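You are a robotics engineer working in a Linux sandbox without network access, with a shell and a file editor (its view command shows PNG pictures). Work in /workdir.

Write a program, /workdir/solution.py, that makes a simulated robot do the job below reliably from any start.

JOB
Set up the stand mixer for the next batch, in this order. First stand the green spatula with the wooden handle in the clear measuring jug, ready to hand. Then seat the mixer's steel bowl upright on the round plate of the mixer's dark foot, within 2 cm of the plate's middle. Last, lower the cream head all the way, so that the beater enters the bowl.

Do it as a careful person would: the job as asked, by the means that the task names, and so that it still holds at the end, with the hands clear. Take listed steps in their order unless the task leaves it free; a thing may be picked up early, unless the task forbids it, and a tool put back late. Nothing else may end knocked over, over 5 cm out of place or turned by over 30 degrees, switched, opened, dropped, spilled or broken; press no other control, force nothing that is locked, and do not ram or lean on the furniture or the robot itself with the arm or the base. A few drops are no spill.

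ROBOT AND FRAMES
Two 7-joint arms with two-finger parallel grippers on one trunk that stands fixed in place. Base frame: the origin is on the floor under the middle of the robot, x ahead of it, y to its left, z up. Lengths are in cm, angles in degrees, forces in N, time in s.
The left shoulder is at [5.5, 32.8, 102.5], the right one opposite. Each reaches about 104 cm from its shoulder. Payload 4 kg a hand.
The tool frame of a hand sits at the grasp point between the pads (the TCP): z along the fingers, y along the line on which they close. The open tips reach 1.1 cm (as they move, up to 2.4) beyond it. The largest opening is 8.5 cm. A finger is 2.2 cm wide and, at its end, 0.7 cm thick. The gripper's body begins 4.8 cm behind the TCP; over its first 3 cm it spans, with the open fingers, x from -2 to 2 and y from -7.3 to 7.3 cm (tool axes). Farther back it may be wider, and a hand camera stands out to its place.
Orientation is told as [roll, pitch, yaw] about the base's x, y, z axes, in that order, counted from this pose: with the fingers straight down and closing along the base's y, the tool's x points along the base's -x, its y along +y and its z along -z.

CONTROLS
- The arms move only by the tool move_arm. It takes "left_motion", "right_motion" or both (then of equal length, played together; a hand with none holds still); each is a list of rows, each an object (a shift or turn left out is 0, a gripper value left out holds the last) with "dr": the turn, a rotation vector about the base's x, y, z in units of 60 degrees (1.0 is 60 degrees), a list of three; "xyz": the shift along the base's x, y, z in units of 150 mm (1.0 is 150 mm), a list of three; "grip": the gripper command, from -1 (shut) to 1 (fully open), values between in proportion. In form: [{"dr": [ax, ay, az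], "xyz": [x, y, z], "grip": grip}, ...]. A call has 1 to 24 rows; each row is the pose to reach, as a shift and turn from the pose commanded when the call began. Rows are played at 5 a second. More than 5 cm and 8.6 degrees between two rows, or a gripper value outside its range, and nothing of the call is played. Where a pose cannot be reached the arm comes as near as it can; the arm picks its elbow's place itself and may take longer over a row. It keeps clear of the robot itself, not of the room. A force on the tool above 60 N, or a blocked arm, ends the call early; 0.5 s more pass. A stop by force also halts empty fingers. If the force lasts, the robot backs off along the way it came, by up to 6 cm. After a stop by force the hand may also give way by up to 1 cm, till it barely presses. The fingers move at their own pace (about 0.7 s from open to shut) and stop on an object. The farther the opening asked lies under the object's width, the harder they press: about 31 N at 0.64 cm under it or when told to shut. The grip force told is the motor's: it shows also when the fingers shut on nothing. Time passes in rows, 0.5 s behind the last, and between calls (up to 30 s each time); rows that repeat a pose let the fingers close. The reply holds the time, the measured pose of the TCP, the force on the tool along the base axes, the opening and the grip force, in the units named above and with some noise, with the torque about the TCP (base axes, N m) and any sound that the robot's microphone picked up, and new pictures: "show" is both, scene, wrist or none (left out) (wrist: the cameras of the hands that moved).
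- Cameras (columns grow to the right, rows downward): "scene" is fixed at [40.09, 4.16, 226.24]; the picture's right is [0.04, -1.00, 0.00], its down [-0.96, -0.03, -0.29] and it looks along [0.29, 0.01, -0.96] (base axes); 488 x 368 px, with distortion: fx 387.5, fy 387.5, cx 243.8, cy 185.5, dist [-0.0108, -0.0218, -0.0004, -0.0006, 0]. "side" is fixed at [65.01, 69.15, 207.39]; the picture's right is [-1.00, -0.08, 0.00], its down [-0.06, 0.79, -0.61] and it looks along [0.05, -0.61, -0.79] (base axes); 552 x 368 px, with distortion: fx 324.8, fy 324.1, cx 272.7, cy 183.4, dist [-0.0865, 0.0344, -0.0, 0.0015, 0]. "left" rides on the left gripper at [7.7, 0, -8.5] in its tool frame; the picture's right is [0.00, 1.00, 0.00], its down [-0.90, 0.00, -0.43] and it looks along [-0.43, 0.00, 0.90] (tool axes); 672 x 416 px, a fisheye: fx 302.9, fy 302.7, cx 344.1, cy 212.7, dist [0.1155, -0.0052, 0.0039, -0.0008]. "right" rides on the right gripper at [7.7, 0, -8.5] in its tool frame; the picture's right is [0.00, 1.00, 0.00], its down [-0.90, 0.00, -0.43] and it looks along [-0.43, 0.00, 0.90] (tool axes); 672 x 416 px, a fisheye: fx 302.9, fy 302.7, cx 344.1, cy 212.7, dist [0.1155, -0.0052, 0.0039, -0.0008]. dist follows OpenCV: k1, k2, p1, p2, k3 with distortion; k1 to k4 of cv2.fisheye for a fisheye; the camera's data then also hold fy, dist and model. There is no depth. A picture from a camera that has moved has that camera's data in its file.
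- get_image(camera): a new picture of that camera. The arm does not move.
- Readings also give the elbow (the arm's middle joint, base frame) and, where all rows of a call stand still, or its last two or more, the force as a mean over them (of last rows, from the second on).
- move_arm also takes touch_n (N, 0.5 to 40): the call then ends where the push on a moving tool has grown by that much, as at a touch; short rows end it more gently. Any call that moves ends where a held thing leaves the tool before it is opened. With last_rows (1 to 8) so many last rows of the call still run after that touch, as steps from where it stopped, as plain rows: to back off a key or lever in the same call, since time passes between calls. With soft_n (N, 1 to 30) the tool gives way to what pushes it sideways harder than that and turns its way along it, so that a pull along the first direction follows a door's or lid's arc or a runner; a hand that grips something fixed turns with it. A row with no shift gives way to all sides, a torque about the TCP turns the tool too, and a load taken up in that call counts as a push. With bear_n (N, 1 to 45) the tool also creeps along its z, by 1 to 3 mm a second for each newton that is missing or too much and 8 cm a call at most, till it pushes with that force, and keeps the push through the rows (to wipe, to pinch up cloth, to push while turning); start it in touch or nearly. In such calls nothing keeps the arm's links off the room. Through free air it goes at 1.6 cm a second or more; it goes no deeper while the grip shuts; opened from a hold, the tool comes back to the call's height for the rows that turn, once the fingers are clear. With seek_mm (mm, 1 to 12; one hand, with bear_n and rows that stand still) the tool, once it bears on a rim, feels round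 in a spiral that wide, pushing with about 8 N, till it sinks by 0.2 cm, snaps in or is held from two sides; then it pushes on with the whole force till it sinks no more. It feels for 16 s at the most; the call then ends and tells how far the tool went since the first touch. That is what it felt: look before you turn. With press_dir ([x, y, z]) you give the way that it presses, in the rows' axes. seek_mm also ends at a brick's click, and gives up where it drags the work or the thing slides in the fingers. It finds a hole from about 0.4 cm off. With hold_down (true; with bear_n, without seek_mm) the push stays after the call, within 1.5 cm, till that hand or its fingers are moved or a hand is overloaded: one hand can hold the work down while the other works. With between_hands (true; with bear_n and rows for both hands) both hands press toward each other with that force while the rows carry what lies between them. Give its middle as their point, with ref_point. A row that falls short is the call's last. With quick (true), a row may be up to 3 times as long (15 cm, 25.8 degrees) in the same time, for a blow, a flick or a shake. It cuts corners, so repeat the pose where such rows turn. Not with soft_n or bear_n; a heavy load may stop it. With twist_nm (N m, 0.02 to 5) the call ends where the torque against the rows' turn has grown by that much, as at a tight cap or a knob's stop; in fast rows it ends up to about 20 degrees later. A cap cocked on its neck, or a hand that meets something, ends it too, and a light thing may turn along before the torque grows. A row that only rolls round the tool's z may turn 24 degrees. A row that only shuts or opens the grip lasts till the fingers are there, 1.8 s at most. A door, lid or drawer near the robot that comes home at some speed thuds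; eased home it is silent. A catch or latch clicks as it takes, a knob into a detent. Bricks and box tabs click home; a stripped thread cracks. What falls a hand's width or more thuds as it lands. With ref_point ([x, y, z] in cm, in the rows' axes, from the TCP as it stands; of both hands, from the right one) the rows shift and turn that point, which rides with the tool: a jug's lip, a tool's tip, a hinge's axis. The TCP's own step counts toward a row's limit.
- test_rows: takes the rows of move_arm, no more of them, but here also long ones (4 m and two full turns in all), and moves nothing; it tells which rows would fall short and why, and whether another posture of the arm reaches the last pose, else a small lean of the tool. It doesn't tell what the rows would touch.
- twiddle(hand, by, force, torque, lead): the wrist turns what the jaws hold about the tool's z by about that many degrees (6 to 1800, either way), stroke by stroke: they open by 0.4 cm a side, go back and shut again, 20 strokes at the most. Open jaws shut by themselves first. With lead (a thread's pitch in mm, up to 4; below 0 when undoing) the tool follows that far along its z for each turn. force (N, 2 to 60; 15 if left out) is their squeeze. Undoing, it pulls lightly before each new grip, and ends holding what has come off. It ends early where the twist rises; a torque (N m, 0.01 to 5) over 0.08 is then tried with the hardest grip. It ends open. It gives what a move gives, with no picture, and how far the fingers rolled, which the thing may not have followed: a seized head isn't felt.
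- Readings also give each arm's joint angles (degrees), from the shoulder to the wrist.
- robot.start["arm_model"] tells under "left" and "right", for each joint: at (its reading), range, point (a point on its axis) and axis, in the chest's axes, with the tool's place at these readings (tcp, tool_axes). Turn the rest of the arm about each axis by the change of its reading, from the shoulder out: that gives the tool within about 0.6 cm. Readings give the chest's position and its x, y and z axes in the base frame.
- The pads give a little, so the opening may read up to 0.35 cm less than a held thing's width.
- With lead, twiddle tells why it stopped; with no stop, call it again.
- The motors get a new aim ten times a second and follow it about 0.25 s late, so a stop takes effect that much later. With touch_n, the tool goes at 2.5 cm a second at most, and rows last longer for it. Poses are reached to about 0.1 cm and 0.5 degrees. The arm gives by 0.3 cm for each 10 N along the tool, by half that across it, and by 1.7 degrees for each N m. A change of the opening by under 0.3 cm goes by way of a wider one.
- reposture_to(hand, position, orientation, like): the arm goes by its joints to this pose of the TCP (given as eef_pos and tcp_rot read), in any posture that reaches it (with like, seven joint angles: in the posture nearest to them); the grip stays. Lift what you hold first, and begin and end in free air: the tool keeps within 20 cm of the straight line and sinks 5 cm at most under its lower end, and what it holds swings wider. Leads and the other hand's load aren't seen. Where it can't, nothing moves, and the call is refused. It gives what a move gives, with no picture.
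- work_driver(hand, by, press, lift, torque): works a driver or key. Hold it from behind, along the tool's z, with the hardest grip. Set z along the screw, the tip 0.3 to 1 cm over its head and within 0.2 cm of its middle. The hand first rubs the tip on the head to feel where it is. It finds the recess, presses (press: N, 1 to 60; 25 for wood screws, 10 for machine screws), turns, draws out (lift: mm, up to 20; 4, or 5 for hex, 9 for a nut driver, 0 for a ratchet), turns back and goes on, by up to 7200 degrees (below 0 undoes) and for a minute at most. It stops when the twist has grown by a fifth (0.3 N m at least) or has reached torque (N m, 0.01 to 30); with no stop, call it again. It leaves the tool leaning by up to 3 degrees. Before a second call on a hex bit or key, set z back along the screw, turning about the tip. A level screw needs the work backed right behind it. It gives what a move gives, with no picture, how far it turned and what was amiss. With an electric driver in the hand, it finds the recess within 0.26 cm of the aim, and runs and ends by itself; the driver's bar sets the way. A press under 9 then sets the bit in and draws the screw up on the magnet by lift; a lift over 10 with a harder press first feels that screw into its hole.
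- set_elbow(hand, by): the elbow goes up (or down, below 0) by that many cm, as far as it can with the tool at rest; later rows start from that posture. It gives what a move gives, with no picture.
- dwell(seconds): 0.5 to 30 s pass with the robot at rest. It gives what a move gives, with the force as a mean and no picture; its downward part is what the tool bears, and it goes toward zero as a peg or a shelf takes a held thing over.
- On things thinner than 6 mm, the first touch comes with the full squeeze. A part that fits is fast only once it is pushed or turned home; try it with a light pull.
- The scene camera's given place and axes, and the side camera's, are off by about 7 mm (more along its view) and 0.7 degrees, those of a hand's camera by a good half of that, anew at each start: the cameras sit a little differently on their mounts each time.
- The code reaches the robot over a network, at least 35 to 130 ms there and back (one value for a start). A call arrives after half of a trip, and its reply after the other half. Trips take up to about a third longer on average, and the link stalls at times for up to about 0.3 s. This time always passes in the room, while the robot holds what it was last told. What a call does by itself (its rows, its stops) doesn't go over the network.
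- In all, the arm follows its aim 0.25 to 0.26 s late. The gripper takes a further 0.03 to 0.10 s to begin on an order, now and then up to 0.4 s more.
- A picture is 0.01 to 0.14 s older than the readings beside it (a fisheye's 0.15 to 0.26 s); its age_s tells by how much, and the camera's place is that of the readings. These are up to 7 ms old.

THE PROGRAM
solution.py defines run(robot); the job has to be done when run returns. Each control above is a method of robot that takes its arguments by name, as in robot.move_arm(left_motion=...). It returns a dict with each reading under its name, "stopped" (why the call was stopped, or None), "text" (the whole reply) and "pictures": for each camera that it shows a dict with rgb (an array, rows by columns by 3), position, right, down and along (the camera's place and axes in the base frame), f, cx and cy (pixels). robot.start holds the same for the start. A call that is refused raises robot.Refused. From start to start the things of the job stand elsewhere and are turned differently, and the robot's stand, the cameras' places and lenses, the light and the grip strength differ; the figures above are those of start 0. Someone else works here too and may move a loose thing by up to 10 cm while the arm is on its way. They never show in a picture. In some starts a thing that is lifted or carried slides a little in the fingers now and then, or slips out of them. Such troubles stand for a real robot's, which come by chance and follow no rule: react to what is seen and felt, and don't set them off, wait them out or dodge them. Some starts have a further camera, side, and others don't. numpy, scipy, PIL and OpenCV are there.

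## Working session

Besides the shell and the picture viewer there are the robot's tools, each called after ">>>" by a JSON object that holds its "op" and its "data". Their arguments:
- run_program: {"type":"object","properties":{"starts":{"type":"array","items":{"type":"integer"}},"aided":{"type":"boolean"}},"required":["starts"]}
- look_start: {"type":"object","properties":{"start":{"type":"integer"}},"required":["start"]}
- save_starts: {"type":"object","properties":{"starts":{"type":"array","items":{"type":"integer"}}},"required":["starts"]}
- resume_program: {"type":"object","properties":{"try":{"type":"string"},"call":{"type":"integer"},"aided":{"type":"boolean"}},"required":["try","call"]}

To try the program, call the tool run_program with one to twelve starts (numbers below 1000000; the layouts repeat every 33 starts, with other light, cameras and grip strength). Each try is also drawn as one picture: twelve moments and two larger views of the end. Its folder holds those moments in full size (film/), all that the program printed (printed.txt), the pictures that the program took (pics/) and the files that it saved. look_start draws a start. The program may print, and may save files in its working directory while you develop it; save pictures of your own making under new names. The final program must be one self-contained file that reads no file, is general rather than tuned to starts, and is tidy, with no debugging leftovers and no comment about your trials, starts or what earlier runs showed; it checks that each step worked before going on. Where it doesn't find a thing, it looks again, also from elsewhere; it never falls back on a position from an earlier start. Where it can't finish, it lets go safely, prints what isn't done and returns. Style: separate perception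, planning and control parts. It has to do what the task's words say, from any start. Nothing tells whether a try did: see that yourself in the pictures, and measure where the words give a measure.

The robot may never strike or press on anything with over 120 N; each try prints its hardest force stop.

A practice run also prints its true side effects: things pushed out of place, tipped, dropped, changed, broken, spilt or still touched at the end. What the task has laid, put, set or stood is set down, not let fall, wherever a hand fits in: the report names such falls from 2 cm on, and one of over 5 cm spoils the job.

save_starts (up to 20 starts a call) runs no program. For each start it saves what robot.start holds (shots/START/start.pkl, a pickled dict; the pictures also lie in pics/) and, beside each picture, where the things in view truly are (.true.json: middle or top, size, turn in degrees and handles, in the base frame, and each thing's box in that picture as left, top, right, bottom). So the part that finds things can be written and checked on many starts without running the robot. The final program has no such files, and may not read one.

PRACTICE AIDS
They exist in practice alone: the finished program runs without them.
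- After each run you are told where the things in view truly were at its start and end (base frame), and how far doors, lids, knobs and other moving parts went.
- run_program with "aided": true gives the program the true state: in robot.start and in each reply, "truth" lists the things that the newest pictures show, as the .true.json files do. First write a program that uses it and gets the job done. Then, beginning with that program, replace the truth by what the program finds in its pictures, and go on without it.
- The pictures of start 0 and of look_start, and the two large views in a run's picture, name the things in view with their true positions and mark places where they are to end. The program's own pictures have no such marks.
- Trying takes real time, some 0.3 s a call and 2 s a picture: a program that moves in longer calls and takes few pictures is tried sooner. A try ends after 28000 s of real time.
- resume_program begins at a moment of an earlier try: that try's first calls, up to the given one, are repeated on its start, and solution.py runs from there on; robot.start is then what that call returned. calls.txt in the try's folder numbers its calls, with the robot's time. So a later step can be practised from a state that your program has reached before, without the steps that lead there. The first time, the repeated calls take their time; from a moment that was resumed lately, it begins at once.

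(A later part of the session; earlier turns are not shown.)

```bash
cd /workdir; cat src/60_control.py src/36_eyes.py; cat dev/shallow.py dev/det.sh dev/watch.py
```

```text
# ======================================================================================
# Control
# ======================================================================================

class Trouble(Exception):
    """A step didn't go as planned; the job may try it again."""


class Hand:
    """One arm of the robot: its latest readings, and its moves."""

    FINGERS_DOWN = about(EY, np.pi)     # the tool's pose at roll, pitch and yaw 0
    ROW_SHIFT, ROW_TURN, HOP = 3.0, 6 * DEG, 30 * DEG

    def __init__(self, robot, name, readings):
        self.robot, self.name, self.readings = robot, name, readings
        self.arm = Arm(robot.start, name)

    def reading(self, key):
        return np.array(self.readings[f"{self.name}_{key}"], float)

    @property
    def tool(self):
        turn = Rotation.from_euler("xyz", self.reading("tcp_rot"), degrees=True)
        return shift(self.reading("eef_pos")) @ spin(turn.as_rotvec()) @ self.FINGERS_DOWN

    @property
    def posture(self):
        return np.radians(self.reading("joint angles"))

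    @property
    def opening(self):
        return float(self.reading("opening"))

    @property
    def balls(self):
        return self.arm.balls(self.posture, self.opening)

    def play(self, rows, **options):
        """Send rows of move_arm; returns why the call was stopped, or None."""
        self.readings.update(self.robot.move_arm(**{self.name + "_motion": rows}, **options))
        return self.readings["stopped"]

    def grip(self, opening):
        self.play([{"grip": float(np.clip(2 * opening / OPEN - 1, -1, 1))}])

    def feel(self, poses, touch, pace=1.0):
        """Go straight from pose to pose till the push grows by `touch` N; returns whether it did."""
        way = []
        for start, goal in zip([self.tool] + poses, poses):
            move, rotvec = difference(start, goal)
            count = int(max(norm(move) / self.ROW_SHIFT, norm(rotvec) / self.ROW_TURN) / pace) + 1
            way += [between(start, goal, step / count) for step in range(1, count + 1)]
        for first in range(0, len(way), 24):
            moves, rotvecs = difference(self.tool, np.array(way[first:first + 24]))
            rows = [{"xyz": (move / 15).tolist(), "dr": (rotvec / (60 * DEG)).tolist()}
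                    for move, rotvec in zip(moves, rotvecs)]
            stopped = self.play(rows, **({"touch_n": touch} if touch else {}))
            if stopped and "as much as was asked" in stopped:
                return True
            if stopped:
                raise Trouble(f"the {self.name} arm stopped: {stopped}")
        return False

    def glide(self, poses, touch=5.0, pace=1.0):
        """Go straight from pose to pose through free air."""
        if self.feel(poses, touch, pace):
            raise Trouble(f"the {self.name} hand touched something on its way")
        if norm(origin(self.tool) - origin(poses[-1])) > 1.5:
            raise Trouble(f"the {self.name} hand fell short of its goal")

    def hop(self, posture, splits=2):
        """Go by the joints to a nearby posture, in smaller hops or by rows where that is refused."""
        tool = self.arm.forward(posture[None])[0][0]
        with warnings.catch_warnings(action="ignore"):
            turn = Rotation.from_matrix((tool @ self.FINGERS_DOWN)[:3, :3]).as_euler("xyz", degrees=True)
        try:
            self.readings.update(self.robot.reposture_to(hand=self.name, position=origin(tool).tolist(),
                                                         orientation=turn.tolist(),
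                                                         like=np.degrees(posture).tolist()))
        except self.robot.Refused:
            if not splits:
                return self.glide([tool], touch=None)
            self.hop((self.posture + posture) / 2, splits - 1)
            return self.hop(posture, splits - 1)
        if self.readings["stopped"]:
            raise Trouble(f"the {self.name} arm stopped: {self.readings['stopped']}")

    def travel(self, route):
        for start, goal in zip(route, route[1:]):
            count = int(np.abs(goal - start).max() / self.HOP) + 1
            for posture in np.linspace(start, goal, count + 1)[1:]:
                self.hop(posture)


class Rig:
    """The robot's two hands and its cameras."""

    def __init__(self, robot):
        self.robot, readings = robot, dict(robot.start)
        self.hands = [Hand(robot, name, readings) for name in HANDS]
        self.shoulders = np.array([hand.arm.shoulder for hand in self.hands])
        self.fixed_cameras = [camera for camera in robot.start["pictures"] if camera not in HANDS]

    def other(self, hand):
        return self.hands[hand is self.hands[0]]

    def view(self, camera, picture):
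        own = [hand.opening for hand in self.hands if hand.name == camera]
        return View(camera, picture, np.vstack([hand.balls for hand in self.hands if hand.name != camera]), *own)

    def first_views(self):
        return [self.view(camera, picture) for camera, picture in self.robot.start["pictures"].items()]

    def look(self, *hands, fixed=False):
        """New views from these hands' cameras and, if asked, from the fixed ones."""
        cameras = [hand.name for hand in hands] + (self.fixed_cameras if fixed else [])
        return [self.view(camera, self.robot.get_image(camera=camera)["pictures"][camera]) for camera in cameras]


# ======================================================================================
# Perception: keeping track of the things
# ======================================================================================

SEARCHES = {"mixer": (pattern_votes, 5), "bag": (pattern_votes, 10), "spatula": (spatula_votes, 3),
            "bowl": (ring_votes, 3), "jug": (ring_votes, 3)}       # who names candidates, and how many
LEAST_VOTE = {"mixer": 0.1, "bag": 0.3, "spatula": 0.4, "bowl": 0.3, "jug": 0.42}
LEAST_SUPPORT = {"mixer": 0.3, "bag": 0.2, "spatula": 0.22, "bowl": 0.22, "jug": 0.14}
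TILTED = np.array([2, 2, 2, 10 * DEG, 10 * DEG, 10 * DEG])
GRIP_PLAY = {"spatula": [1.5, 0.1, 0.5, 1.5 * DEG, 8 * DEG, 1.5 * DEG],       # in the tool frame
             "bowl": [0.7, 0.3, 0.7, 5 * DEG, 5 * DEG, 5 * DEG]}
SLIPS = {"spatula": [(EX * slide, EY * swing)
                     for slide in (0, -2, 2, -4, 4) for swing in (0, -10, 10, -25, 25, -40, 40)],
         "bowl": [(-EZ * slide, vec(-sag, swing, 0))
                  for slide, sags in ((0, (0, 10)), (1.7, (0, 12)), (3.4, (0, 12, 26, 40, 52)))
                  for sag in sags for swing in (0, -13, 13, -27, 27, -42, 42) if sag + abs(swing) < 70]}
CLEAR_SUPPORT = 0.42
WITHIN_REACH = vec(-20, -125, WORKTOP), vec(115, 125, WORKTOP)


def around(place, reach=20):
    return place - vec(reach, reach, 0), place + vec(reach, reach, 0)


def slipped(pose, tool, move, turn):
    """The pose of a held thing after a shift and a turn, in degrees, about the fingertips.

    Their z axis is the thing's own, and their y axis runs across the pads toward the thing's middle."""
    tips = carry(tool, EZ * finger_reach(0))
    inward = tool[:3, 1] * np.copysign(1, tool[:3, 1] @ (origin(pose) - tips))
    axes = frame(tips, pose[:3, 2], np.cross(inward, pose[:3, 2]))
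    return axes @ spin(np.radians(turn)) @ shift(move) @ inv(axes) @ pose


class Eyes:
    """Turns views into knowledge of the scene."""

    def __init__(self):
        self.belief, self.edge = Belief.initial(), None

    def scene(self):
        things = {name: self.belief.poses.get(name) for name in MODELS}
        return Scene(head_angle=self.belief.head_angle, edge=self.edge, **things)

    @staticmethod
    def focus(views):
        """A first guess at the middle of the workplace: where the scene camera is aimed."""
        eye = next(view.nominal for view in views if view.camera == "scene")
        return origin(eye) + eye[:3, 2] * (WORKTOP + 10 - eye[2, 3]) / eye[2, 2]

    def put(self, name, pose, spread=TILTED / 2):
        self.belief = self.belief.placing(name, pose, spread)

    def votes(self, name, views, low, high):
        belief, (voter, count) = self.belief, SEARCHES[name]
        votes = voter(belief, name, views, low, high, count)
        if name == "bowl" and "mixer" in belief.poses:
            votes += voter(belief, name, views, *around(origin(belief.poses["mixer"]), 12), 1, PLATE_TOP)
        if name == "bowl" and name in belief.poses:
            votes = [(pose @ about(EZ, yaw_of(belief.poses[name])), vote) for pose, vote in votes]
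        return votes

    def fit_anew(self, name, pose, views):
        level = abs(pose[2, 2]) > 0.9995 and pose[2, 3] < WORKTOP + 1
        return self.belief.placing(name, pose, LOOSE if level else TILTED).fitted(name, views)

    def search(self, name, views, region, least_vote):
        """The belief with the thing where the views bear it out best in the region, and its support."""
        best = 0, 0, self.belief
        for pose, vote in self.votes(name, views, *region):
            if vote > least_vote:
                fit = self.fit_anew(name, pose, views)
                support = fit.support(name, views)
                best = max(best, (vote * support, support, fit), key=lambda entry: entry[0])
        return best[2], best[1]

    def follow(self, name, views, region):
        """Like `search`, but a known thing is only refined, unless it shows clearly better elsewhere."""
        fit, support = self.search(name, views, region, LEAST_VOTE[name])
        if name in self.belief.poses:
            kept = self.belief.loosened(name).fitted(name, views)
            if kept.surprise > 5:       # it has been moved, which must not be blamed on the cameras
                kept = self.fit_anew(name, kept.poses[name], views)
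            kept_support = kept.support(name, views)
            if kept_support > 0.8 * support:
                return kept, kept_support
        return fit, support

    def accept(self, name, fit, support):
        """Take on the fit if the views bear it out well enough; returns whether they do."""
        if support > LEAST_SUPPORT[name]:
            self.belief = fit
        return support > LEAST_SUPPORT[name]

    def find(self, name, views):
        found = self.accept(name, *self.follow(name, views, WITHIN_REACH))
        if found and name == "spatula":
            self.settle_spatula(views)
        return found

    def settle_spatula(self, views):
        """Pictures tell heights poorly, so a spatula that seems to lie nearly flat is taken to do so."""
        spatula = self.belief.poses["spatula"]
        if carry(spatula, np.outer([-1, 1], SPATULA_TIP))[:, 2].max() < WORKTOP + SPATULA_MID + 1.3:
            flat = standing(*origin(spatula)[:2], yaw_of(spatula), SPATULA_MID)
            self.belief = self.belief.placing("spatula", flat).fitted("spatula", views)

    def track(self, name, views):
        return self.accept(name, *self.follow(name, views, around(origin(self.belief.poses[name]))))

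    def stays(self, name, views):
        """Whether views that are too poor to refine the thing's pose show it where it was."""
        place = origin(self.belief.poses[name])
        fit, support = self.follow(name, views, around(place))
        return support > 0.6 * LEAST_SUPPORT[name] and apart(origin(fit.poses[name]), place) < 2

    def spot_jug(self, views, place):
        """Find the jug in close views of this place, which leave little doubt."""
        return self.accept("jug", *self.search("jug", views, around(place), 1.5 * LEAST_VOTE["jug"]))

    def map_room(self, views):
        """Find the worktop's front edge and the tall paper bag, which the arms have to mind.

        Till it is seen, the bowl's handle is taken to be on the side that is hidden from the robot."""
        self.edge = front_edge(self.belief, views)
        self.find("bag", views)
        bowl = self.belief.poses["bowl"]
        self.put("bowl", bowl @ about(EZ, yaw_of(self.edge) - yaw_of(bowl)), LOOSE)

    def jug_places(self, views):
        """Places on the worktop where the jug seems to stand, the likeliest first."""
        found = []
        for pose, vote in ring_votes(self.belief, "jug", views, *WITHIN_REACH, 14):
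            if carry(inv(self.edge), origin(pose))[0] > 2:
                fit = self.belief.placing("jug", pose).fitted("jug", views)
                found.append((vote * fit.support("jug", views), origin(fit.poses["jug"])))
        return [place for _, place in sorted(found, key=lambda entry: -entry[0])[:4]]

    def see_bowl_handle(self, views):
        """Turn the bowl to where its handle shows; in doubt it stays as it was."""
        turn = TURNS[(handle_votes(self.belief, views) - 0.5 * np.abs(np.sin(TURNS / 2))).argmax()]
        self.put("bowl", self.belief.poses["bowl"] @ about(EZ, turn), LOOSE)
        self.belief = self.belief.fitted("bowl", views)

    def in_hand(self, name, pose, tool, views):
        """The pose of a held thing, which may have slid or sagged from the given one; None if it doesn't show.

        Large slips are tried only while no small one is clearly borne out."""
        best = 0, None
        for move, turn in sorted(SLIPS[name], key=lambda slip: np.hypot(norm(slip[0]) * 5, norm(slip[1]))):
            if np.hypot(norm(move) * 5, norm(turn)) > 16 and best[0] > CLEAR_SUPPORT:
                break
            fit = self.belief.placing(name, slipped(pose, tool, move, turn), GRIP_PLAY[name], tool).fitted(name, views)
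            support = fit.support(name, views)
            if support > 1.1 * best[0]:
                best = support, fit
        return self.belief.poses[name] if self.accept(name, best[1], best[0]) else None

    def see_head(self, views):
        """Find the angle at which the views bear out the head's outline best."""
        def support(angle):
            return replace(self.belief, head_angle=angle).support("mixer", views, FIRST_HEAD_PIECE)
        rough = max(np.arange(0, 51, 2.5) * DEG, key=support)
        angle = max(np.clip(rough + np.arange(-2, 2.1, 0.5) * DEG, 0, HEAD_RAISED), key=support)
        self.belief = replace(self.belief, head_angle=angle)

# ---- dev test: the first grip on the bowl is too shallow; the spatula is skipped
_ra=Worker.reach_around; _first=[True]
def _reach(hand,name,plan):
    if name=='bowl' and _first:
        _first.pop(); tips=carry(plan.poses['grasp'],EZ*2.4)
        plan.poses['grasp']=shift(EZ*(WORKTOP+14.0-tips[2]))@plan.poses['grasp']
    _ra(hand,name,plan)
Worker.reach_around=staticmethod(_reach)
def stand_spatula(self): self.eyes.find('spatula',self.locate())
Job.stand_spatula=stand_spatula
#!/bin/bash
sed 's/move_arm stopped: stopped in row \([0-9]*\) (\([a-z]*\) hand): the force on the tool changed by as much.*/touch row \1 \2/; s/  */ /g; s/\[ /[/g' $1/detail.txt | cut -c1-170

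# ---------------- dev: log what the real Eyes see (and, in aided runs, their error)
def _err(e,n):
    if not LOG.truth: return ''
    sc=truth_scene(list(LOG.truth.values())); a,b=getattr(e.scene(),n,None),getattr(sc,n,None)
    if a is None or b is None: return ''
    d=origin(a)-origin(b)
    if n=='bowl': d=carry(a,vec(1.85,0,7.5))-carry(b,vec(1.85,0,7.5))
    ang=abs(wrapped(yaw_of(a)-yaw_of(b)))/DEG if n!='jug' and abs(a[2,0])<.8 else 0
    return f'err {d} {ang:.1f}deg'+(' <<<<<<' if norm(d)>1.2 or ang>12 else '')
def _watch(meth):
    f=getattr(Eyes,meth)
    def g(self,*a):
        views=next(x for x in a if isinstance(x,list)); name=a[0] if isinstance(a[0],str) else {'see_bowl_handle':'bowl','map_room':'bag','spot_jug':'jug'}.get(meth,'')
        LOG.note(meth+' '+name,views,args=[x for x in a if x is not views],belief=(self.belief.poses,self.belief.covariance,self.belief.head_angle),edge=self.edge)
        old=self.belief.poses.get(name); self.last=0; t=time.process_time()
        r=f(self,*a); new=self.belief.poses.get(name); out=''
        if new is not None: out=f'{origin(new)} yaw {yaw_of(new)/DEG:.0f} tilt {np.arccos(min(abs(new[2,2]),1))/DEG:.0f}'
        if old is not None and new is not None and norm(origin(new)-origin(old))>1: out+=f' shifted {origin(new)-origin(old)}'
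        if meth=='see_head': out=f'{self.belief.head_angle/DEG:.1f}'
        if meth=='jug_places': out=str(np.array(r)[:,:2]).replace('\n','')
        print(f'  {meth} {name} v{views[0].number}+{len(views)} {r if isinstance(r,(bool,np.bool_)) else ""} s{self.last:.2f} {time.process_time()-t:.1f}s {out} {_err(self,name) if name else ""}')
        return r
    setattr(Eyes,meth,g)
for _m in ('find','track','map_room','jug_places','see_bowl_handle','in_hand','see_head','stays','spot_jug'): _watch(_m)
_follow,_accept=Eyes.follow,Eyes.accept
def _f(self,*a): r=_follow(self,*a); self.last=r[1]; return r
def _a(self,n,f,s): self.last=s; return _accept(self,n,f,s)
Eyes.follow,Eyes.accept=_f,_a
import os as _os
if NO_SIDE:
    _init=Rig.__init__
    def _i(self,robot): _init(self,robot); self.fixed_cameras=['scene']
    Rig.__init__=_i
```

```bash
cd /workdir; for r in 022_start34 023_start34 023_start40 023_start43 023_start78; do cp runs/$r/log.pkl data/$r.pkl; done; for r in 023_start34 023_start78; do echo == $r; dev/det.sh runs/$r | head -120; done
```

```text
== 023_start34
== survey call 0 t=0 cpu=0
 find mixer v4+4 True s0.60 0.9s [72.88 -0.37 89.99] yaw -0 tilt 0 err [0.18 -0.37 -0.01] 0.3deg
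 find bowl v4+4 True s0.49 1.0s [64.88 26.8 90. ] yaw 3 tilt 0 err [0.22 -0.09 -0. ] 3.4deg
 find bag v4+4 True s0.53 0.7s [89.53 -56.99 90.03] yaw -0 tilt 0 
 map_room bag v4+4 s0.53 0.9s [89.53 -56.99 90.03] yaw -0 tilt 0 
 jug_places v4+4 s0.00 2.9s [[80.68 -22. ] [79.21 -48.97] [68.82 -19.34] [84.41 47.34]] 
 spot_jug jug v8+4 True s0.33 0.2s [80.57 -21.89 90.12] yaw 0 tilt 0 err [-0.13 -0.19 0.12] 0.0deg
 find spatula v12+4 True s0.64 3.1s [51.97 -15.72 90.7 ] yaw 93 tilt 0 err [-0.03 -0.22 0.05] 0.5deg
== seat_bowl call 30 t=43 cpu=11
 find mixer v16+4 True s0.59 1.3s [72.8 -0.15 89.92] yaw -0 tilt 0 err [0.1 -0.15 -0.08] 0.1deg
 find bowl v16+4 True s0.47 1.1s [64.89 26.94 89.94] yaw 1 tilt 0 err [0.22 -0.01 -0.06] 1.1deg
 track bowl v20+4 True s0.49 0.6s [64.88 26.91 89.93] yaw 1 tilt 0 err [0.21 -0.02 -0.06] 1.4deg
 see_bowl_handle bowl v20+4 s0.00 0.2s [64.92 26.92 89.91] yaw 1 tilt 0 err [0.25 0. -0.08] 1.3deg
 track bowl v24+1 True s0.59 0.2s [70.85 27.2 90.03] yaw 2 tilt 0 shifted [5.93 0.28 0.12] err [-2.9 0.17 0.03] 3.2deg <<<<<<
 home 5.48 [5.77 0.15 0.18] [0.51 0.32 0.9 ]
 track bowl v25+1 True s0.60 0.2s [73.85 27.1 90.02] yaw 1 tilt 0 shifted [3. -0.11 -0.02] err [0.1 0.02 0.01] 1.7deg
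 home 6.05 [3.37 -0.02 0.06] [-0.17 -0.19 -1.69]
 track bowl v26+1 True s0.64 0.2s [73.88 27.22 90.02] yaw 0 tilt 0 err [0.13 0.14 0.02] 1.4deg
 home 6.02 [0.12 0.18 0.09] [-0.21 -0.04 0.05]
 track bowl v27+1 True s0.60 0.2s [73.9 27.21 90.02] yaw 0 tilt 0 err [0.14 0.13 0.02] 1.2deg
 in_hand bowl v28+4 s0.45 0.7s [74.97 29.6 90.81] yaw 3 tilt 9 shifted [0.99 2.39 -1.68] err [0.1 -0.14 -0.06] 1.6deg
 track mixer v28+4 True s0.50 1.0s [72.75 -0.12 89.96] yaw -0 tilt 0 err [0.05 -0.12 -0.04] 0.2deg
 in_hand bowl v32+4 s0.50 0.8s [72.07 21.36 97.3 ] yaw 22 tilt 12 err [0.12 0. -0.15] 2.7deg
 track mixer v32+4 True s0.52 1.0s [72.84 -0.12 89.97] yaw -0 tilt 0 err [0.14 -0.12 -0.03] 0.1deg
 in_hand bowl v36+4 s0.50 0.9s [68.52 12.34 97.34] yaw 39 tilt 13 err [0.19 -0.04 -0.11] 1.1deg
 track mixer v36+4 True s0.51 1.0s [72.79 -0.05 89.98] yaw 0 tilt 0 err [0.09 -0.05 -0.02] 0.1deg
 in_hand bowl v40+4 s0.50 0.8s [70.06 3.28 97.63] yaw 38 tilt 13 err [0.07 -0.08 -0.04] 2.4deg
 track mixer v40+4 True s0.44 0.9s [72.7 -0.04 89.98] yaw 0 tilt 0 err [0. -0.04 -0.02] 0.0deg
 in_hand bowl v44+4 s0.55 0.8s [70.61 0.37 94.52] yaw 48 tilt 7 shifted [-1.43 1.16 -1.13] err [0.05 -0.16 -0.04] 3.4deg
 track mixer v44+4 True s0.51 1.0s [72.66 -0.1 89.96] yaw -0 tilt 0 err [-0.04 -0.1 -0.04] 0.1deg
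 [78] touch row 1 left
Trouble: the left hand touched something on its way.
== seat_bowl call 78 t=101 cpu=29
 in_hand bowl v48+4 s0.48 0.8s [70.72 0.08 94.88] yaw 49 tilt 12 shifted [-1.2 0.67 -0.64] err [-0.04 -0.07 -0.01] 1.3deg
 track mixer v48+4 True s0.51 0.9s [72.65 -0.07 89.96] yaw -0 tilt 0 err [-0.05 -0.07 -0.04] 0.1deg
 in_hand bowl v52+4 s0.56 0.8s [70.73 0.05 94.41] yaw 48 tilt 6 shifted [-1.27 0.7 -0.94] err [0.01 -0.12 -0.05] 1.3deg
 track mixer v52+4 True s0.50 1.0s [72.61 -0.05 89.95] yaw -0 tilt 0 err [-0.09 -0.05 -0.05] 0.0deg
 in_hand bowl v56+4 s0.55 0.8s [70.62 -0.38 94.93] yaw 58 tilt 12 shifted [-1.58 0.38 -0.72] err [-0.12 -0.05 0.13] 0.5deg
 track mixer v56+4 True s0.49 0.9s [72.62 -0.07 89.95] yaw -0 tilt 0 err [-0.08 -0.07 -0.05] 0.1deg
 [93] touch row 2 left
Trouble: the bowl can't be brought to the plate with this grip.
== seat_bowl call 95 t=118 cpu=35
 find mixer v60+4 True s0.53 1.2s [72.55 -0.07 89.94] yaw -0 tilt 0 err [-0.15 -0.07 -0.06] 0.1deg
 find bowl v60+4 True s0.52 1.2s [73.32 -1.58 94.03] yaw 58 tilt 0 shifted [2.72 -1.07 1.25] err [-0.13 -0.03 -0.07] 1.0deg
 track bowl v64+1 True s0.65 0.1s [73.36 -1.56 94.07] yaw 58 tilt 0 err [-0.06 0.01 -0.03] 0.5deg
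 home 3.75 [-0.06 0.08 0.12] [-0.09 0.15 -0.18]
 track bowl v65+1 True s0.64 0.1s [73.47 -1.62 94.08] yaw 57 tilt 0 err [0.05 -0.05 -0.02] 0.1deg
 home 3.82 [0.09 0.06 -0.04] [-0.31 -0.24 -0.83]
 track bowl v66+1 True s0.52 0.1s [73.5 -1.58 94.07] yaw 57 tilt 0 err [0.1 -0.02 -0.03] 0.4deg
 in_hand bowl v67+4 s0.55 0.7s [72.74 -2.18 96.36] yaw 59 tilt 2 err [-0. -0.08 0.11] 1.7deg
 track mixer v67+4 True s0.50 0.9s [72.68 -0.07 89.94] yaw -0 tilt 0 err [-0.02 -0.07 -0.06] 0.0deg
 in_hand bowl v71+4 s0.55 0.7s [72.34 -0.72 95.59] yaw 59 tilt 1 err [0.1 -0.03 0.12] 2.3deg
 track mixer v71+4 True s0.57 0.9s [72.7 -0.05 89.95] yaw -0 tilt 0 err [-0. -0.05 -0.05] 0.1deg
 [135] touch row 1 right
 seat True [0.04 0.1 0.18]
 track bowl v75+1 True s0.66 0.1s [72.25 -0.76 94.21] yaw 59 tilt 0 err [-0.05 0.06 0.11] 2.0deg
 find mixer v76+4 True s0.55 1.1s [72.73 -0.06 89.95] yaw -0 tilt 0 err [0.03 -0.06 -0.05] 0.1deg
 find bowl v76+4 True s0.53 1.1s [72.35 -0.89 94.18] yaw 60 tilt 0 err [0.04 -0.07 0.08] 0.8deg
== lower_head call 148 t=185 cpu=47
 find mixer v80+4 True s0.54 1.1s [72.73 -0.05 89.95] yaw -0 tilt 0 err [0.03 -0.05 -0.05] 0.1deg
 see_head v80+4 s0.00 0.7s 50.0 
 track mixer v84+4 True s0.46 1.2s [72.71 -0.04 89.96] yaw 0 tilt 0 err [0.01 -0.04 -0.04] 0.0deg
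 track bowl v84+4 True s0.52 0.5s [72.33 -0.85 94.16] yaw 60 tilt 0 err [0.03 -0.02 0.06] 0.9deg
 home 4.41 [-0.01 -0.02 0.05] [0.13 0.04 -0.01]
 track mixer v88+4 True s0.46 1.0s [72.71 -0.02 89.96] yaw 0 tilt 0 err [0.01 -0.02 -0.04] 0.1deg
 track bowl v88+4 True s0.52 0.5s [72.33 -0.82 94.15] yaw 60 tilt 0 err [0.04 0. 0.05] 1.0deg
 home 4.42 [0.02 0.1 -0.05] [0.15 -0.06 0.04]
 [170] touch row 11 right
 head True [-0.02 0.04 -0. ]
 see_head v92+4 s0.00 0.7s 0.0 
 see_head v96+4 s0.00 0.7s 0.5 
Done: the spatula stands in the jug, the bowl is on the plate and the head is down.
== end call 183 t=236 cpu=56 pictures 100
== 023_start78
== survey call 0 t=0 cpu=0
 find mixer v4+4 True s0.55 0.7s [82.53 -8.57 90.01] yaw 85 tilt 0 err [0.14 0.05 0.01] 0.4deg
 find bowl v4+4 True s0.53 1.0s [63.86 30.01 89.99] yaw 2 tilt 0 err [0.12 -0.01 -0.01] 2.1deg
 find bag v4+4 True s0.56 0.7s [94.73 -56.54 90.06] yaw 180 tilt 0 
 map_room bag v4+4 s0.56 1.0s [94.73 -56.54 90.06] yaw 180 tilt 0 
 jug_places v4+4 s0.00 2.7s [[72.02 -34.23] [86.62 24.83] [85.18 36.35] [86.08 47.65]] 
 spot_jug jug v8+4 True s0.29 0.2s [71.59 -34.18 90.02] yaw -0 tilt 0 err [-0.01 0.12 0.02] 0.0deg
 find spatula v12+4 True s0.63 3.0s [58.39 -7.86 90.74] yaw -75 tilt 0 err [-0.21 0.24 0.09] 0.1deg
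== seat_bowl call 32 t=45 cpu=11
 find mixer v16+4 True s0.55 1.2s [82.22 -8.43 89.94] yaw 85 tilt 0 err [-0.17 0.19 -0.06] 0.0deg
 find bowl v16+4 True s0.53 1.1s [63.67 30.18 89.96] yaw 4 tilt 0 err [-0.06 0.23 -0.04] 4.0deg
 track bowl v20+4 True s0.52 0.6s [63.76 30.08 89.97] yaw 4 tilt 0 err [0.03 0.13 -0.04] 4.0deg
 see_bowl_handle bowl v20+4 s0.00 0.2s [63.76 30.06 89.97] yaw 1 tilt 0 err [0.03 0.02 -0.03] 0.6deg
 track bowl v24+1 True s0.59 0.2s [63.6 30.09 89.98] yaw 0 tilt 0 err [-0.13 0.05 -0.02] 0.5deg
 home 4.58 [-0.18 0.1 0.09] [0.04 -0.03 0.01]
 track bowl v25+1 True s0.60 0.2s [63.53 30.19 89.98] yaw 1 tilt 0 err [-0.2 0.15 -0.03] 0.8deg
 home 4.58 [-0.02 -0.02 -0.09] [-0.02 0.13 0.24]
 track bowl v26+1 True s0.61 0.1s [63.52 30.2 89.98] yaw 1 tilt 0 err [-0.22 0.16 -0.03] 0.9deg
 in_hand bowl v27+4 s0.59 0.7s [61.56 28.09 90.97] yaw -2 tilt 10 shifted [-1.77 -2.03 -1.37] err [-0.13 -0.03 0. ] 1.7deg
 track mixer v27+4 True s0.51 1.0s [82.33 -8.57 90. ] yaw 85 tilt 0 err [-0.06 0.05 0. ] 0.0deg
 [68] reposture_to stopped: stopped (left hand): the held thing left the tool; the commanded pose is now the measured one
Trouble: the left arm stopped: stopped (left hand): the held thing left the tool; the commanded pose is now the measured one.
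== seat_bowl call 70 t=99 cpu=20
 find mixer v31+4 True s0.54 1.2s [82.38 -8.56 90.01] yaw 85 tilt 0 err [-0.01 0.06 0.01] 0.1deg
 find bowl v31+4 False s0.14 1.1s [78.65 45.71 90. ] yaw 8 tilt 0 err [0.78 11.27 0.4 ] 18.3deg <<<<<<
 find bowl v31+6 False s0.14 1.6s [78.65 45.71 90. ] yaw 8 tilt 0 err [0.78 11.27 0.4 ] 18.3deg <<<<<<
 find bowl v31+8 False s0.12 2.2s [78.65 45.71 90. ] yaw 8 tilt 0 err [0.78 11.27 0.4 ] 18.3deg <<<<<<
Trouble: the bowl can't be found.
== seat_bowl call 92 t=132 cpu=27
 find mixer v39+4 True s0.55 1.2s [82.38 -8.56 90.01] yaw 85 tilt 0 err [-0.01 0.06 0.01] 0.1deg
 find bowl v39+4 False s0.14 1.1s [78.65 45.71 90. ] yaw 8 tilt 0 err [0.78 11.27 0.4 ] 18.3deg <<<<<<
 find bowl v39+6 False s0.14 1.7s [78.65 45.71 90. ] yaw 8 tilt 0 err [0.78 11.27 0.4 ] 18.3deg <<<<<<
 find bowl v39+8 False s0.12 2.1s [78.65 45.71 90. ] yaw 8 tilt 0 err [0.78 11.27 0.4 ] 18.3deg <<<<<<
Trouble: the bowl can't be found.
== seat_bowl call 111 t=159 cpu=34
 find mixer v47+4 True s0.54 1.2s [82.39 -8.55 90.01] yaw 85 tilt 0 err [0.01 0.07 0.01] 0.1deg
 find bowl v47+4 False s0.13 1.1s [78.65 45.71 90. ] yaw 8 tilt 0 err [0.78 11.27 0.4 ] 18.3deg <<<<<<
 find bowl v47+6 False s0.13 1.6s [78.65 45.71 90. ] yaw 8 tilt 0 err [0.78 11.27 0.4 ] 18.3deg <<<<<<
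 find bowl v47+8 False s0.11 2.1s [78.65 45.71 90. ] yaw 8 tilt 0 err [0.78 11.27 0.4 ] 18.3deg <<<<<<
Trouble: the bowl can't be found.
== seat_bowl call 130 t=186 cpu=41
 find mixer v55+4 True s0.55 1.2s [82.41 -8.57 90.01] yaw 85 tilt 0 err [0.02 0.05 0.01] 0.1deg
 find bowl v55+4 False s0.13 1.1s [78.65 45.71 90. ] yaw 8 tilt 0 err [0.78 11.27 0.4 ] 18.3deg <<<<<<
 find bowl v55+6 False s0.13 1.7s [78.65 45.71 90. ] yaw 8 tilt 0 err [0.78 11.27 0.4 ] 18.3deg <<<<<<
 find bowl v55+8 False s0.12 2.2s [78.65 45.71 90. ] yaw 8 tilt 0 err [0.78 11.27 0.4 ] 18.3deg <<<<<<
Trouble: the bowl can't be found.
== seat_bowl call 149 t=213 cpu=48
 find mixer v63+4 True s0.55 1.2s [82.41 -8.54 90.01] yaw 85 tilt 0 err [0.02 0.08 0.01] 0.1deg
 find bowl v63+4 False s0.14 1.1s [78.65 45.71 90. ] yaw 8 tilt 0 err [0.78 11.27 0.4 ] 18.3deg <<<<<<
 find bowl v63+6 False s0.14 1.8s [78.65 45.71 90. ] yaw 8 tilt 0 err [0.78 11.27 0.4 ] 18.3deg <<<<<<
 find bowl v63+8 False s0.12 2.1s [78.65 45.71 90. ] yaw 8 tilt 0 err [0.78 11.27 0.4 ] 18.3deg <<<<<<
Trouble: the bowl can't be found.
== seat_bowl call 168 t=240 cpu=55
 find mixer v71+4 True s0.55 1.2s [82.41 -8.55 90.01] yaw 85 tilt 0 err [0.02 0.07 0.01] 0.1deg
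 find bowl v71+4 False s0.15 1.1s [78.65 45.71 90. ] yaw 8 tilt 0 err [0.78 11.27 0.4 ] 18.3deg <<<<<<
 find bowl v71+6 False s0.14 1.7s [78.65 45.71 90. ] yaw 8 tilt 0 err [0.78 11.27 0.4 ] 18.3deg <<<<<<
 find bowl v71+8 False s0.12 2.2s [78.65 45.71 90. ] yaw 8 tilt 0 err [0.78 11.27 0.4 ] 18.3deg <<<<<<
Trouble: the bowl can't be found.
== seat_bowl call 187 t=267 cpu=63
 find mixer v79+4 True s0.55 1.2s [82.41 -8.54 90.01] yaw 85 tilt 0 err [0.03 0.08 0.01] 0.1deg
 find bowl v79+4 False s0.14 1.1s [78.65 45.71 90. ] yaw 8 tilt 0 err [0.78 11.27 0.4 ] 18.3deg <<<<<<
 find bowl v79+6 False s0.14 1.6s [78.65 45.71 90. ] yaw 8 tilt 0 err [0.78 11.27 0.4 ] 18.3deg <<<<<<
 find bowl v79+8 False s0.12 2.1s [78.65 45.71 90. ] yaw 8 tilt 0 err [0.78 11.27 0.4 ] 18.3deg <<<<<<
Trouble: the bowl can't be found.
== seat_bowl call 206 t=295 cpu=70
 find mixer v87+4 True s0.55 1.3s [82.42 -8.51 90.01] yaw 85 tilt 0 err [0.03 0.11 0.01] 0.2deg
 find bowl v87+4 False s0.13 1.1s [78.65 45.71 90. ] yaw 8 tilt 0 err [0.78 11.27 0.4 ] 18.3deg <<<<<<
 find bowl v87+6 False s0.14 1.7s [78.65 45.71 90. ] yaw 8 tilt 0 err [0.78 11.27 0.4 ] 18.3deg <<<<<<
 find bowl v87+8 False s0.08 2.2s [78.65 45.71 90. ] yaw 8 tilt 0 err [0.78 11.27 0.4 ] 18.3deg <<<<<<
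Trouble: the bowl can't be found.
== seat_bowl call 225 t=322 cpu=77
 find mixer v95+4 True s0.55 1.2s [82.42 -8.51 90.01] yaw 85 tilt 0 err [0.03 0.11 0.01] 0.1deg
 find bowl v95+4 False s0.13 1.1s [78.65 45.71 90. ] yaw 8 tilt 0 err [0.78 11.27 0.4 ] 18.3deg <<<<<<
 find bowl v95+6 False s0.14 1.6s [78.65 45.71 90. ] yaw 8 tilt 0 err [0.78 11.27 0.4 ] 18.3deg <<<<<<
 find bowl v95+8 False s0.12 2.2s [78.65 45.71 90. ] yaw 8 tilt 0 err [0.78 11.27 0.4 ] 18.3deg <<<<<<
Trouble: the bowl can't be found.
== seat_bowl call 244 t=348 cpu=84
 find mixer v103+4 True s0.55 1.2s [82.43 -8.51 90.01] yaw 85 tilt 0 err [0.04 0.11 0.01] 0.2deg
 find bowl v103+4 False s0.13 1.1s [78.65 45.71 90. ] yaw 8 tilt 0 err [0.78 11.27 0.4 ] 18.3deg <<<<<<
 find bowl v103+6 False s0.13 1.6s [78.65 45.71 90. ] yaw 8 tilt 0 err [0.78 11.27 0.4 ] 18.3deg <<<<<<
 find bowl v103+8 False s0.12 2.2s [78.65 45.71 90. ] yaw 8 tilt 0 err [0.78 11.27 0.4 ] 18.3deg <<<<<<
Trouble: the bowl can't be found.
== seat_bowl call 263 t=376 cpu=91
 find mixer v111+4 True s0.55 1.3s [82.42 -8.52 90.01] yaw 85 tilt 0 err [0.03 0.1 0.01] 0.1deg
 find bowl v111+4 False s0.13 1.1s [78.65 45.71 90. ] yaw 8 tilt 0 err [0.78 11.27 0.4 ] 18.3deg <<<<<<
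 find bowl v111+6 False s0.14 1.6s [78.65 45.71 90. ] yaw 8 tilt 0 err [0.78 11.27 0.4 ] 18.3deg <<<<<<
 find bowl v111+8 False s0.12 2.2s [78.65 45.71 90. ] yaw 8 tilt 0 err [0.78 11.27 0.4 ] 18.3deg <<<<<<
Trouble: the bowl can't be found.
== seat_bowl call 282 t=403 cpu=99
 find mixer v119+4 True s0.55 1.3s [82.41 -8.5 90.01] yaw 85 tilt 0 err [0.02 0.12 0.01] 0.2deg
 find bowl v119+4 False s0.13 1.1s [78.65 45.71 90. ] yaw 8 tilt 0 err [0.78 11.27 0.4 ] 18.3deg <<<<<<
 find bowl v119+6 False s0.13 1.6s [78.65 45.71 90. ] yaw 8 tilt 0 err [0.78 11.27 0.4 ] 18.3deg <<<<<<
 find bowl v119+8 False s0.12 2.2s [78.65 45.71 90. ] yaw 8 tilt 0 err [0.78 11.27 0.4 ] 18.3deg <<<<<<
Trouble: the bowl can't be found.
== seat_bowl call 301 t=430 cpu=106
 find mixer v127+4 True s0.55 1.2s [82.43 -8.51 90.01] yaw 85 tilt 0 err [0.04 0.11 0.01] 0.2deg
 find bowl v127+4 False s0.14 1.1s [78.65 45.71 90. ] yaw 8 tilt 0 err [0.78 11.27 0.4 ] 18.3deg <<<<<<
 find bowl v127+6 False s0.14 1.7s [78.65 45.71 90. ] yaw 8 tilt 0 err [0.78 11.27 0.4 ] 18.3deg <<<<<<
 find bowl v127+8 False s0.11 2.3s [78.65 45.71 90. ] yaw 8 tilt 0 err [0.78 11.27 0.4 ] 18.3deg <<<<<<
Trouble: the bowl can't be found.
== seat_bowl call 320 t=457 cpu=113
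 find mixer v135+4 True s0.55 1.3s [82.42 -8.51 90.01] yaw 85 tilt 0 err [0.03 0.11 0.01] 0.2deg
 find bowl v135+4 False s0.14 1.1s [78.65 45.71 90. ] yaw 8 tilt 0 err [0.78 11.27 0.4 ] 18.3deg <<<<<<
 find bowl v135+6 False s0.14 1.7s [78.65 45.71 90. ] yaw 8 tilt 0 err [0.78 11.27 0.4 ] 18.3deg <<<<<<
 find bowl v135+8 False s0.12 2.2s [78.65 45.71 90. ] yaw 8 tilt 0 err [0.78 11.27 0.4 ] 18.3deg <<<<<<
Trouble: the bowl can't be found.
== seat_bowl call 339 t=484 cpu=121
 find mixer v143+4 True s0.56 1.2s [82.39 -8.49 90.01] yaw 85 tilt 0 err [0. 0.13 0.01] 0.2deg
 find bowl v143+4 False s0.13 1.1s [78.65 45.71 90. ] yaw 8 tilt 0 err [0.78 11.27 0.4 ] 18.3deg <<<<<<
 find bowl v143+6 False s0.13 1.7s [78.65 45.71 90. ] yaw 8 tilt 0 err [0.78 11.27 0.4 ] 18.3deg <<<<<<
 find bowl v143+8 False s0.12 2.3s [78.65 45.71 90. ] yaw 8 tilt 0 err [0.78 11.27 0.4 ] 18.3deg <<<<<<
Trouble: the bowl can't be found.
== seat_bowl call 358 t=511 cpu=128
 find mixer v151+4 True s0.55 1.2s [82.43 -8.48 90.01] yaw 85 tilt 0 err [0.04 0.14 0.01] 0.2deg
 find bowl v151+4 False s0.12 1.1s [78.65 45.71 90. ] yaw 8 tilt 0 err [0.78 11.27 0.4 ] 18.3deg <<<<<<
 find bowl v151+6 False s0.13 1.6s [78.65 45.71 90. ] yaw 8 tilt 0 err [0.78 11.27 0.4 ] 18.3deg <<<<<<
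 find bowl v151+8 False s0.11 2.2s [78.65 45.71 90. ] yaw 8 tilt 0 err [0.78 11.27 0.4 ] 18.3deg <<<<<<
Trouble: the bowl can't be found.
== seat_bowl call 377 t=538 cpu=135
 find mixer v159+4 True s0.54 1.3s [82.51 -8.6 90.01] yaw 85 tilt 0 err [0.12 0.02 0.01] 0.1deg
```

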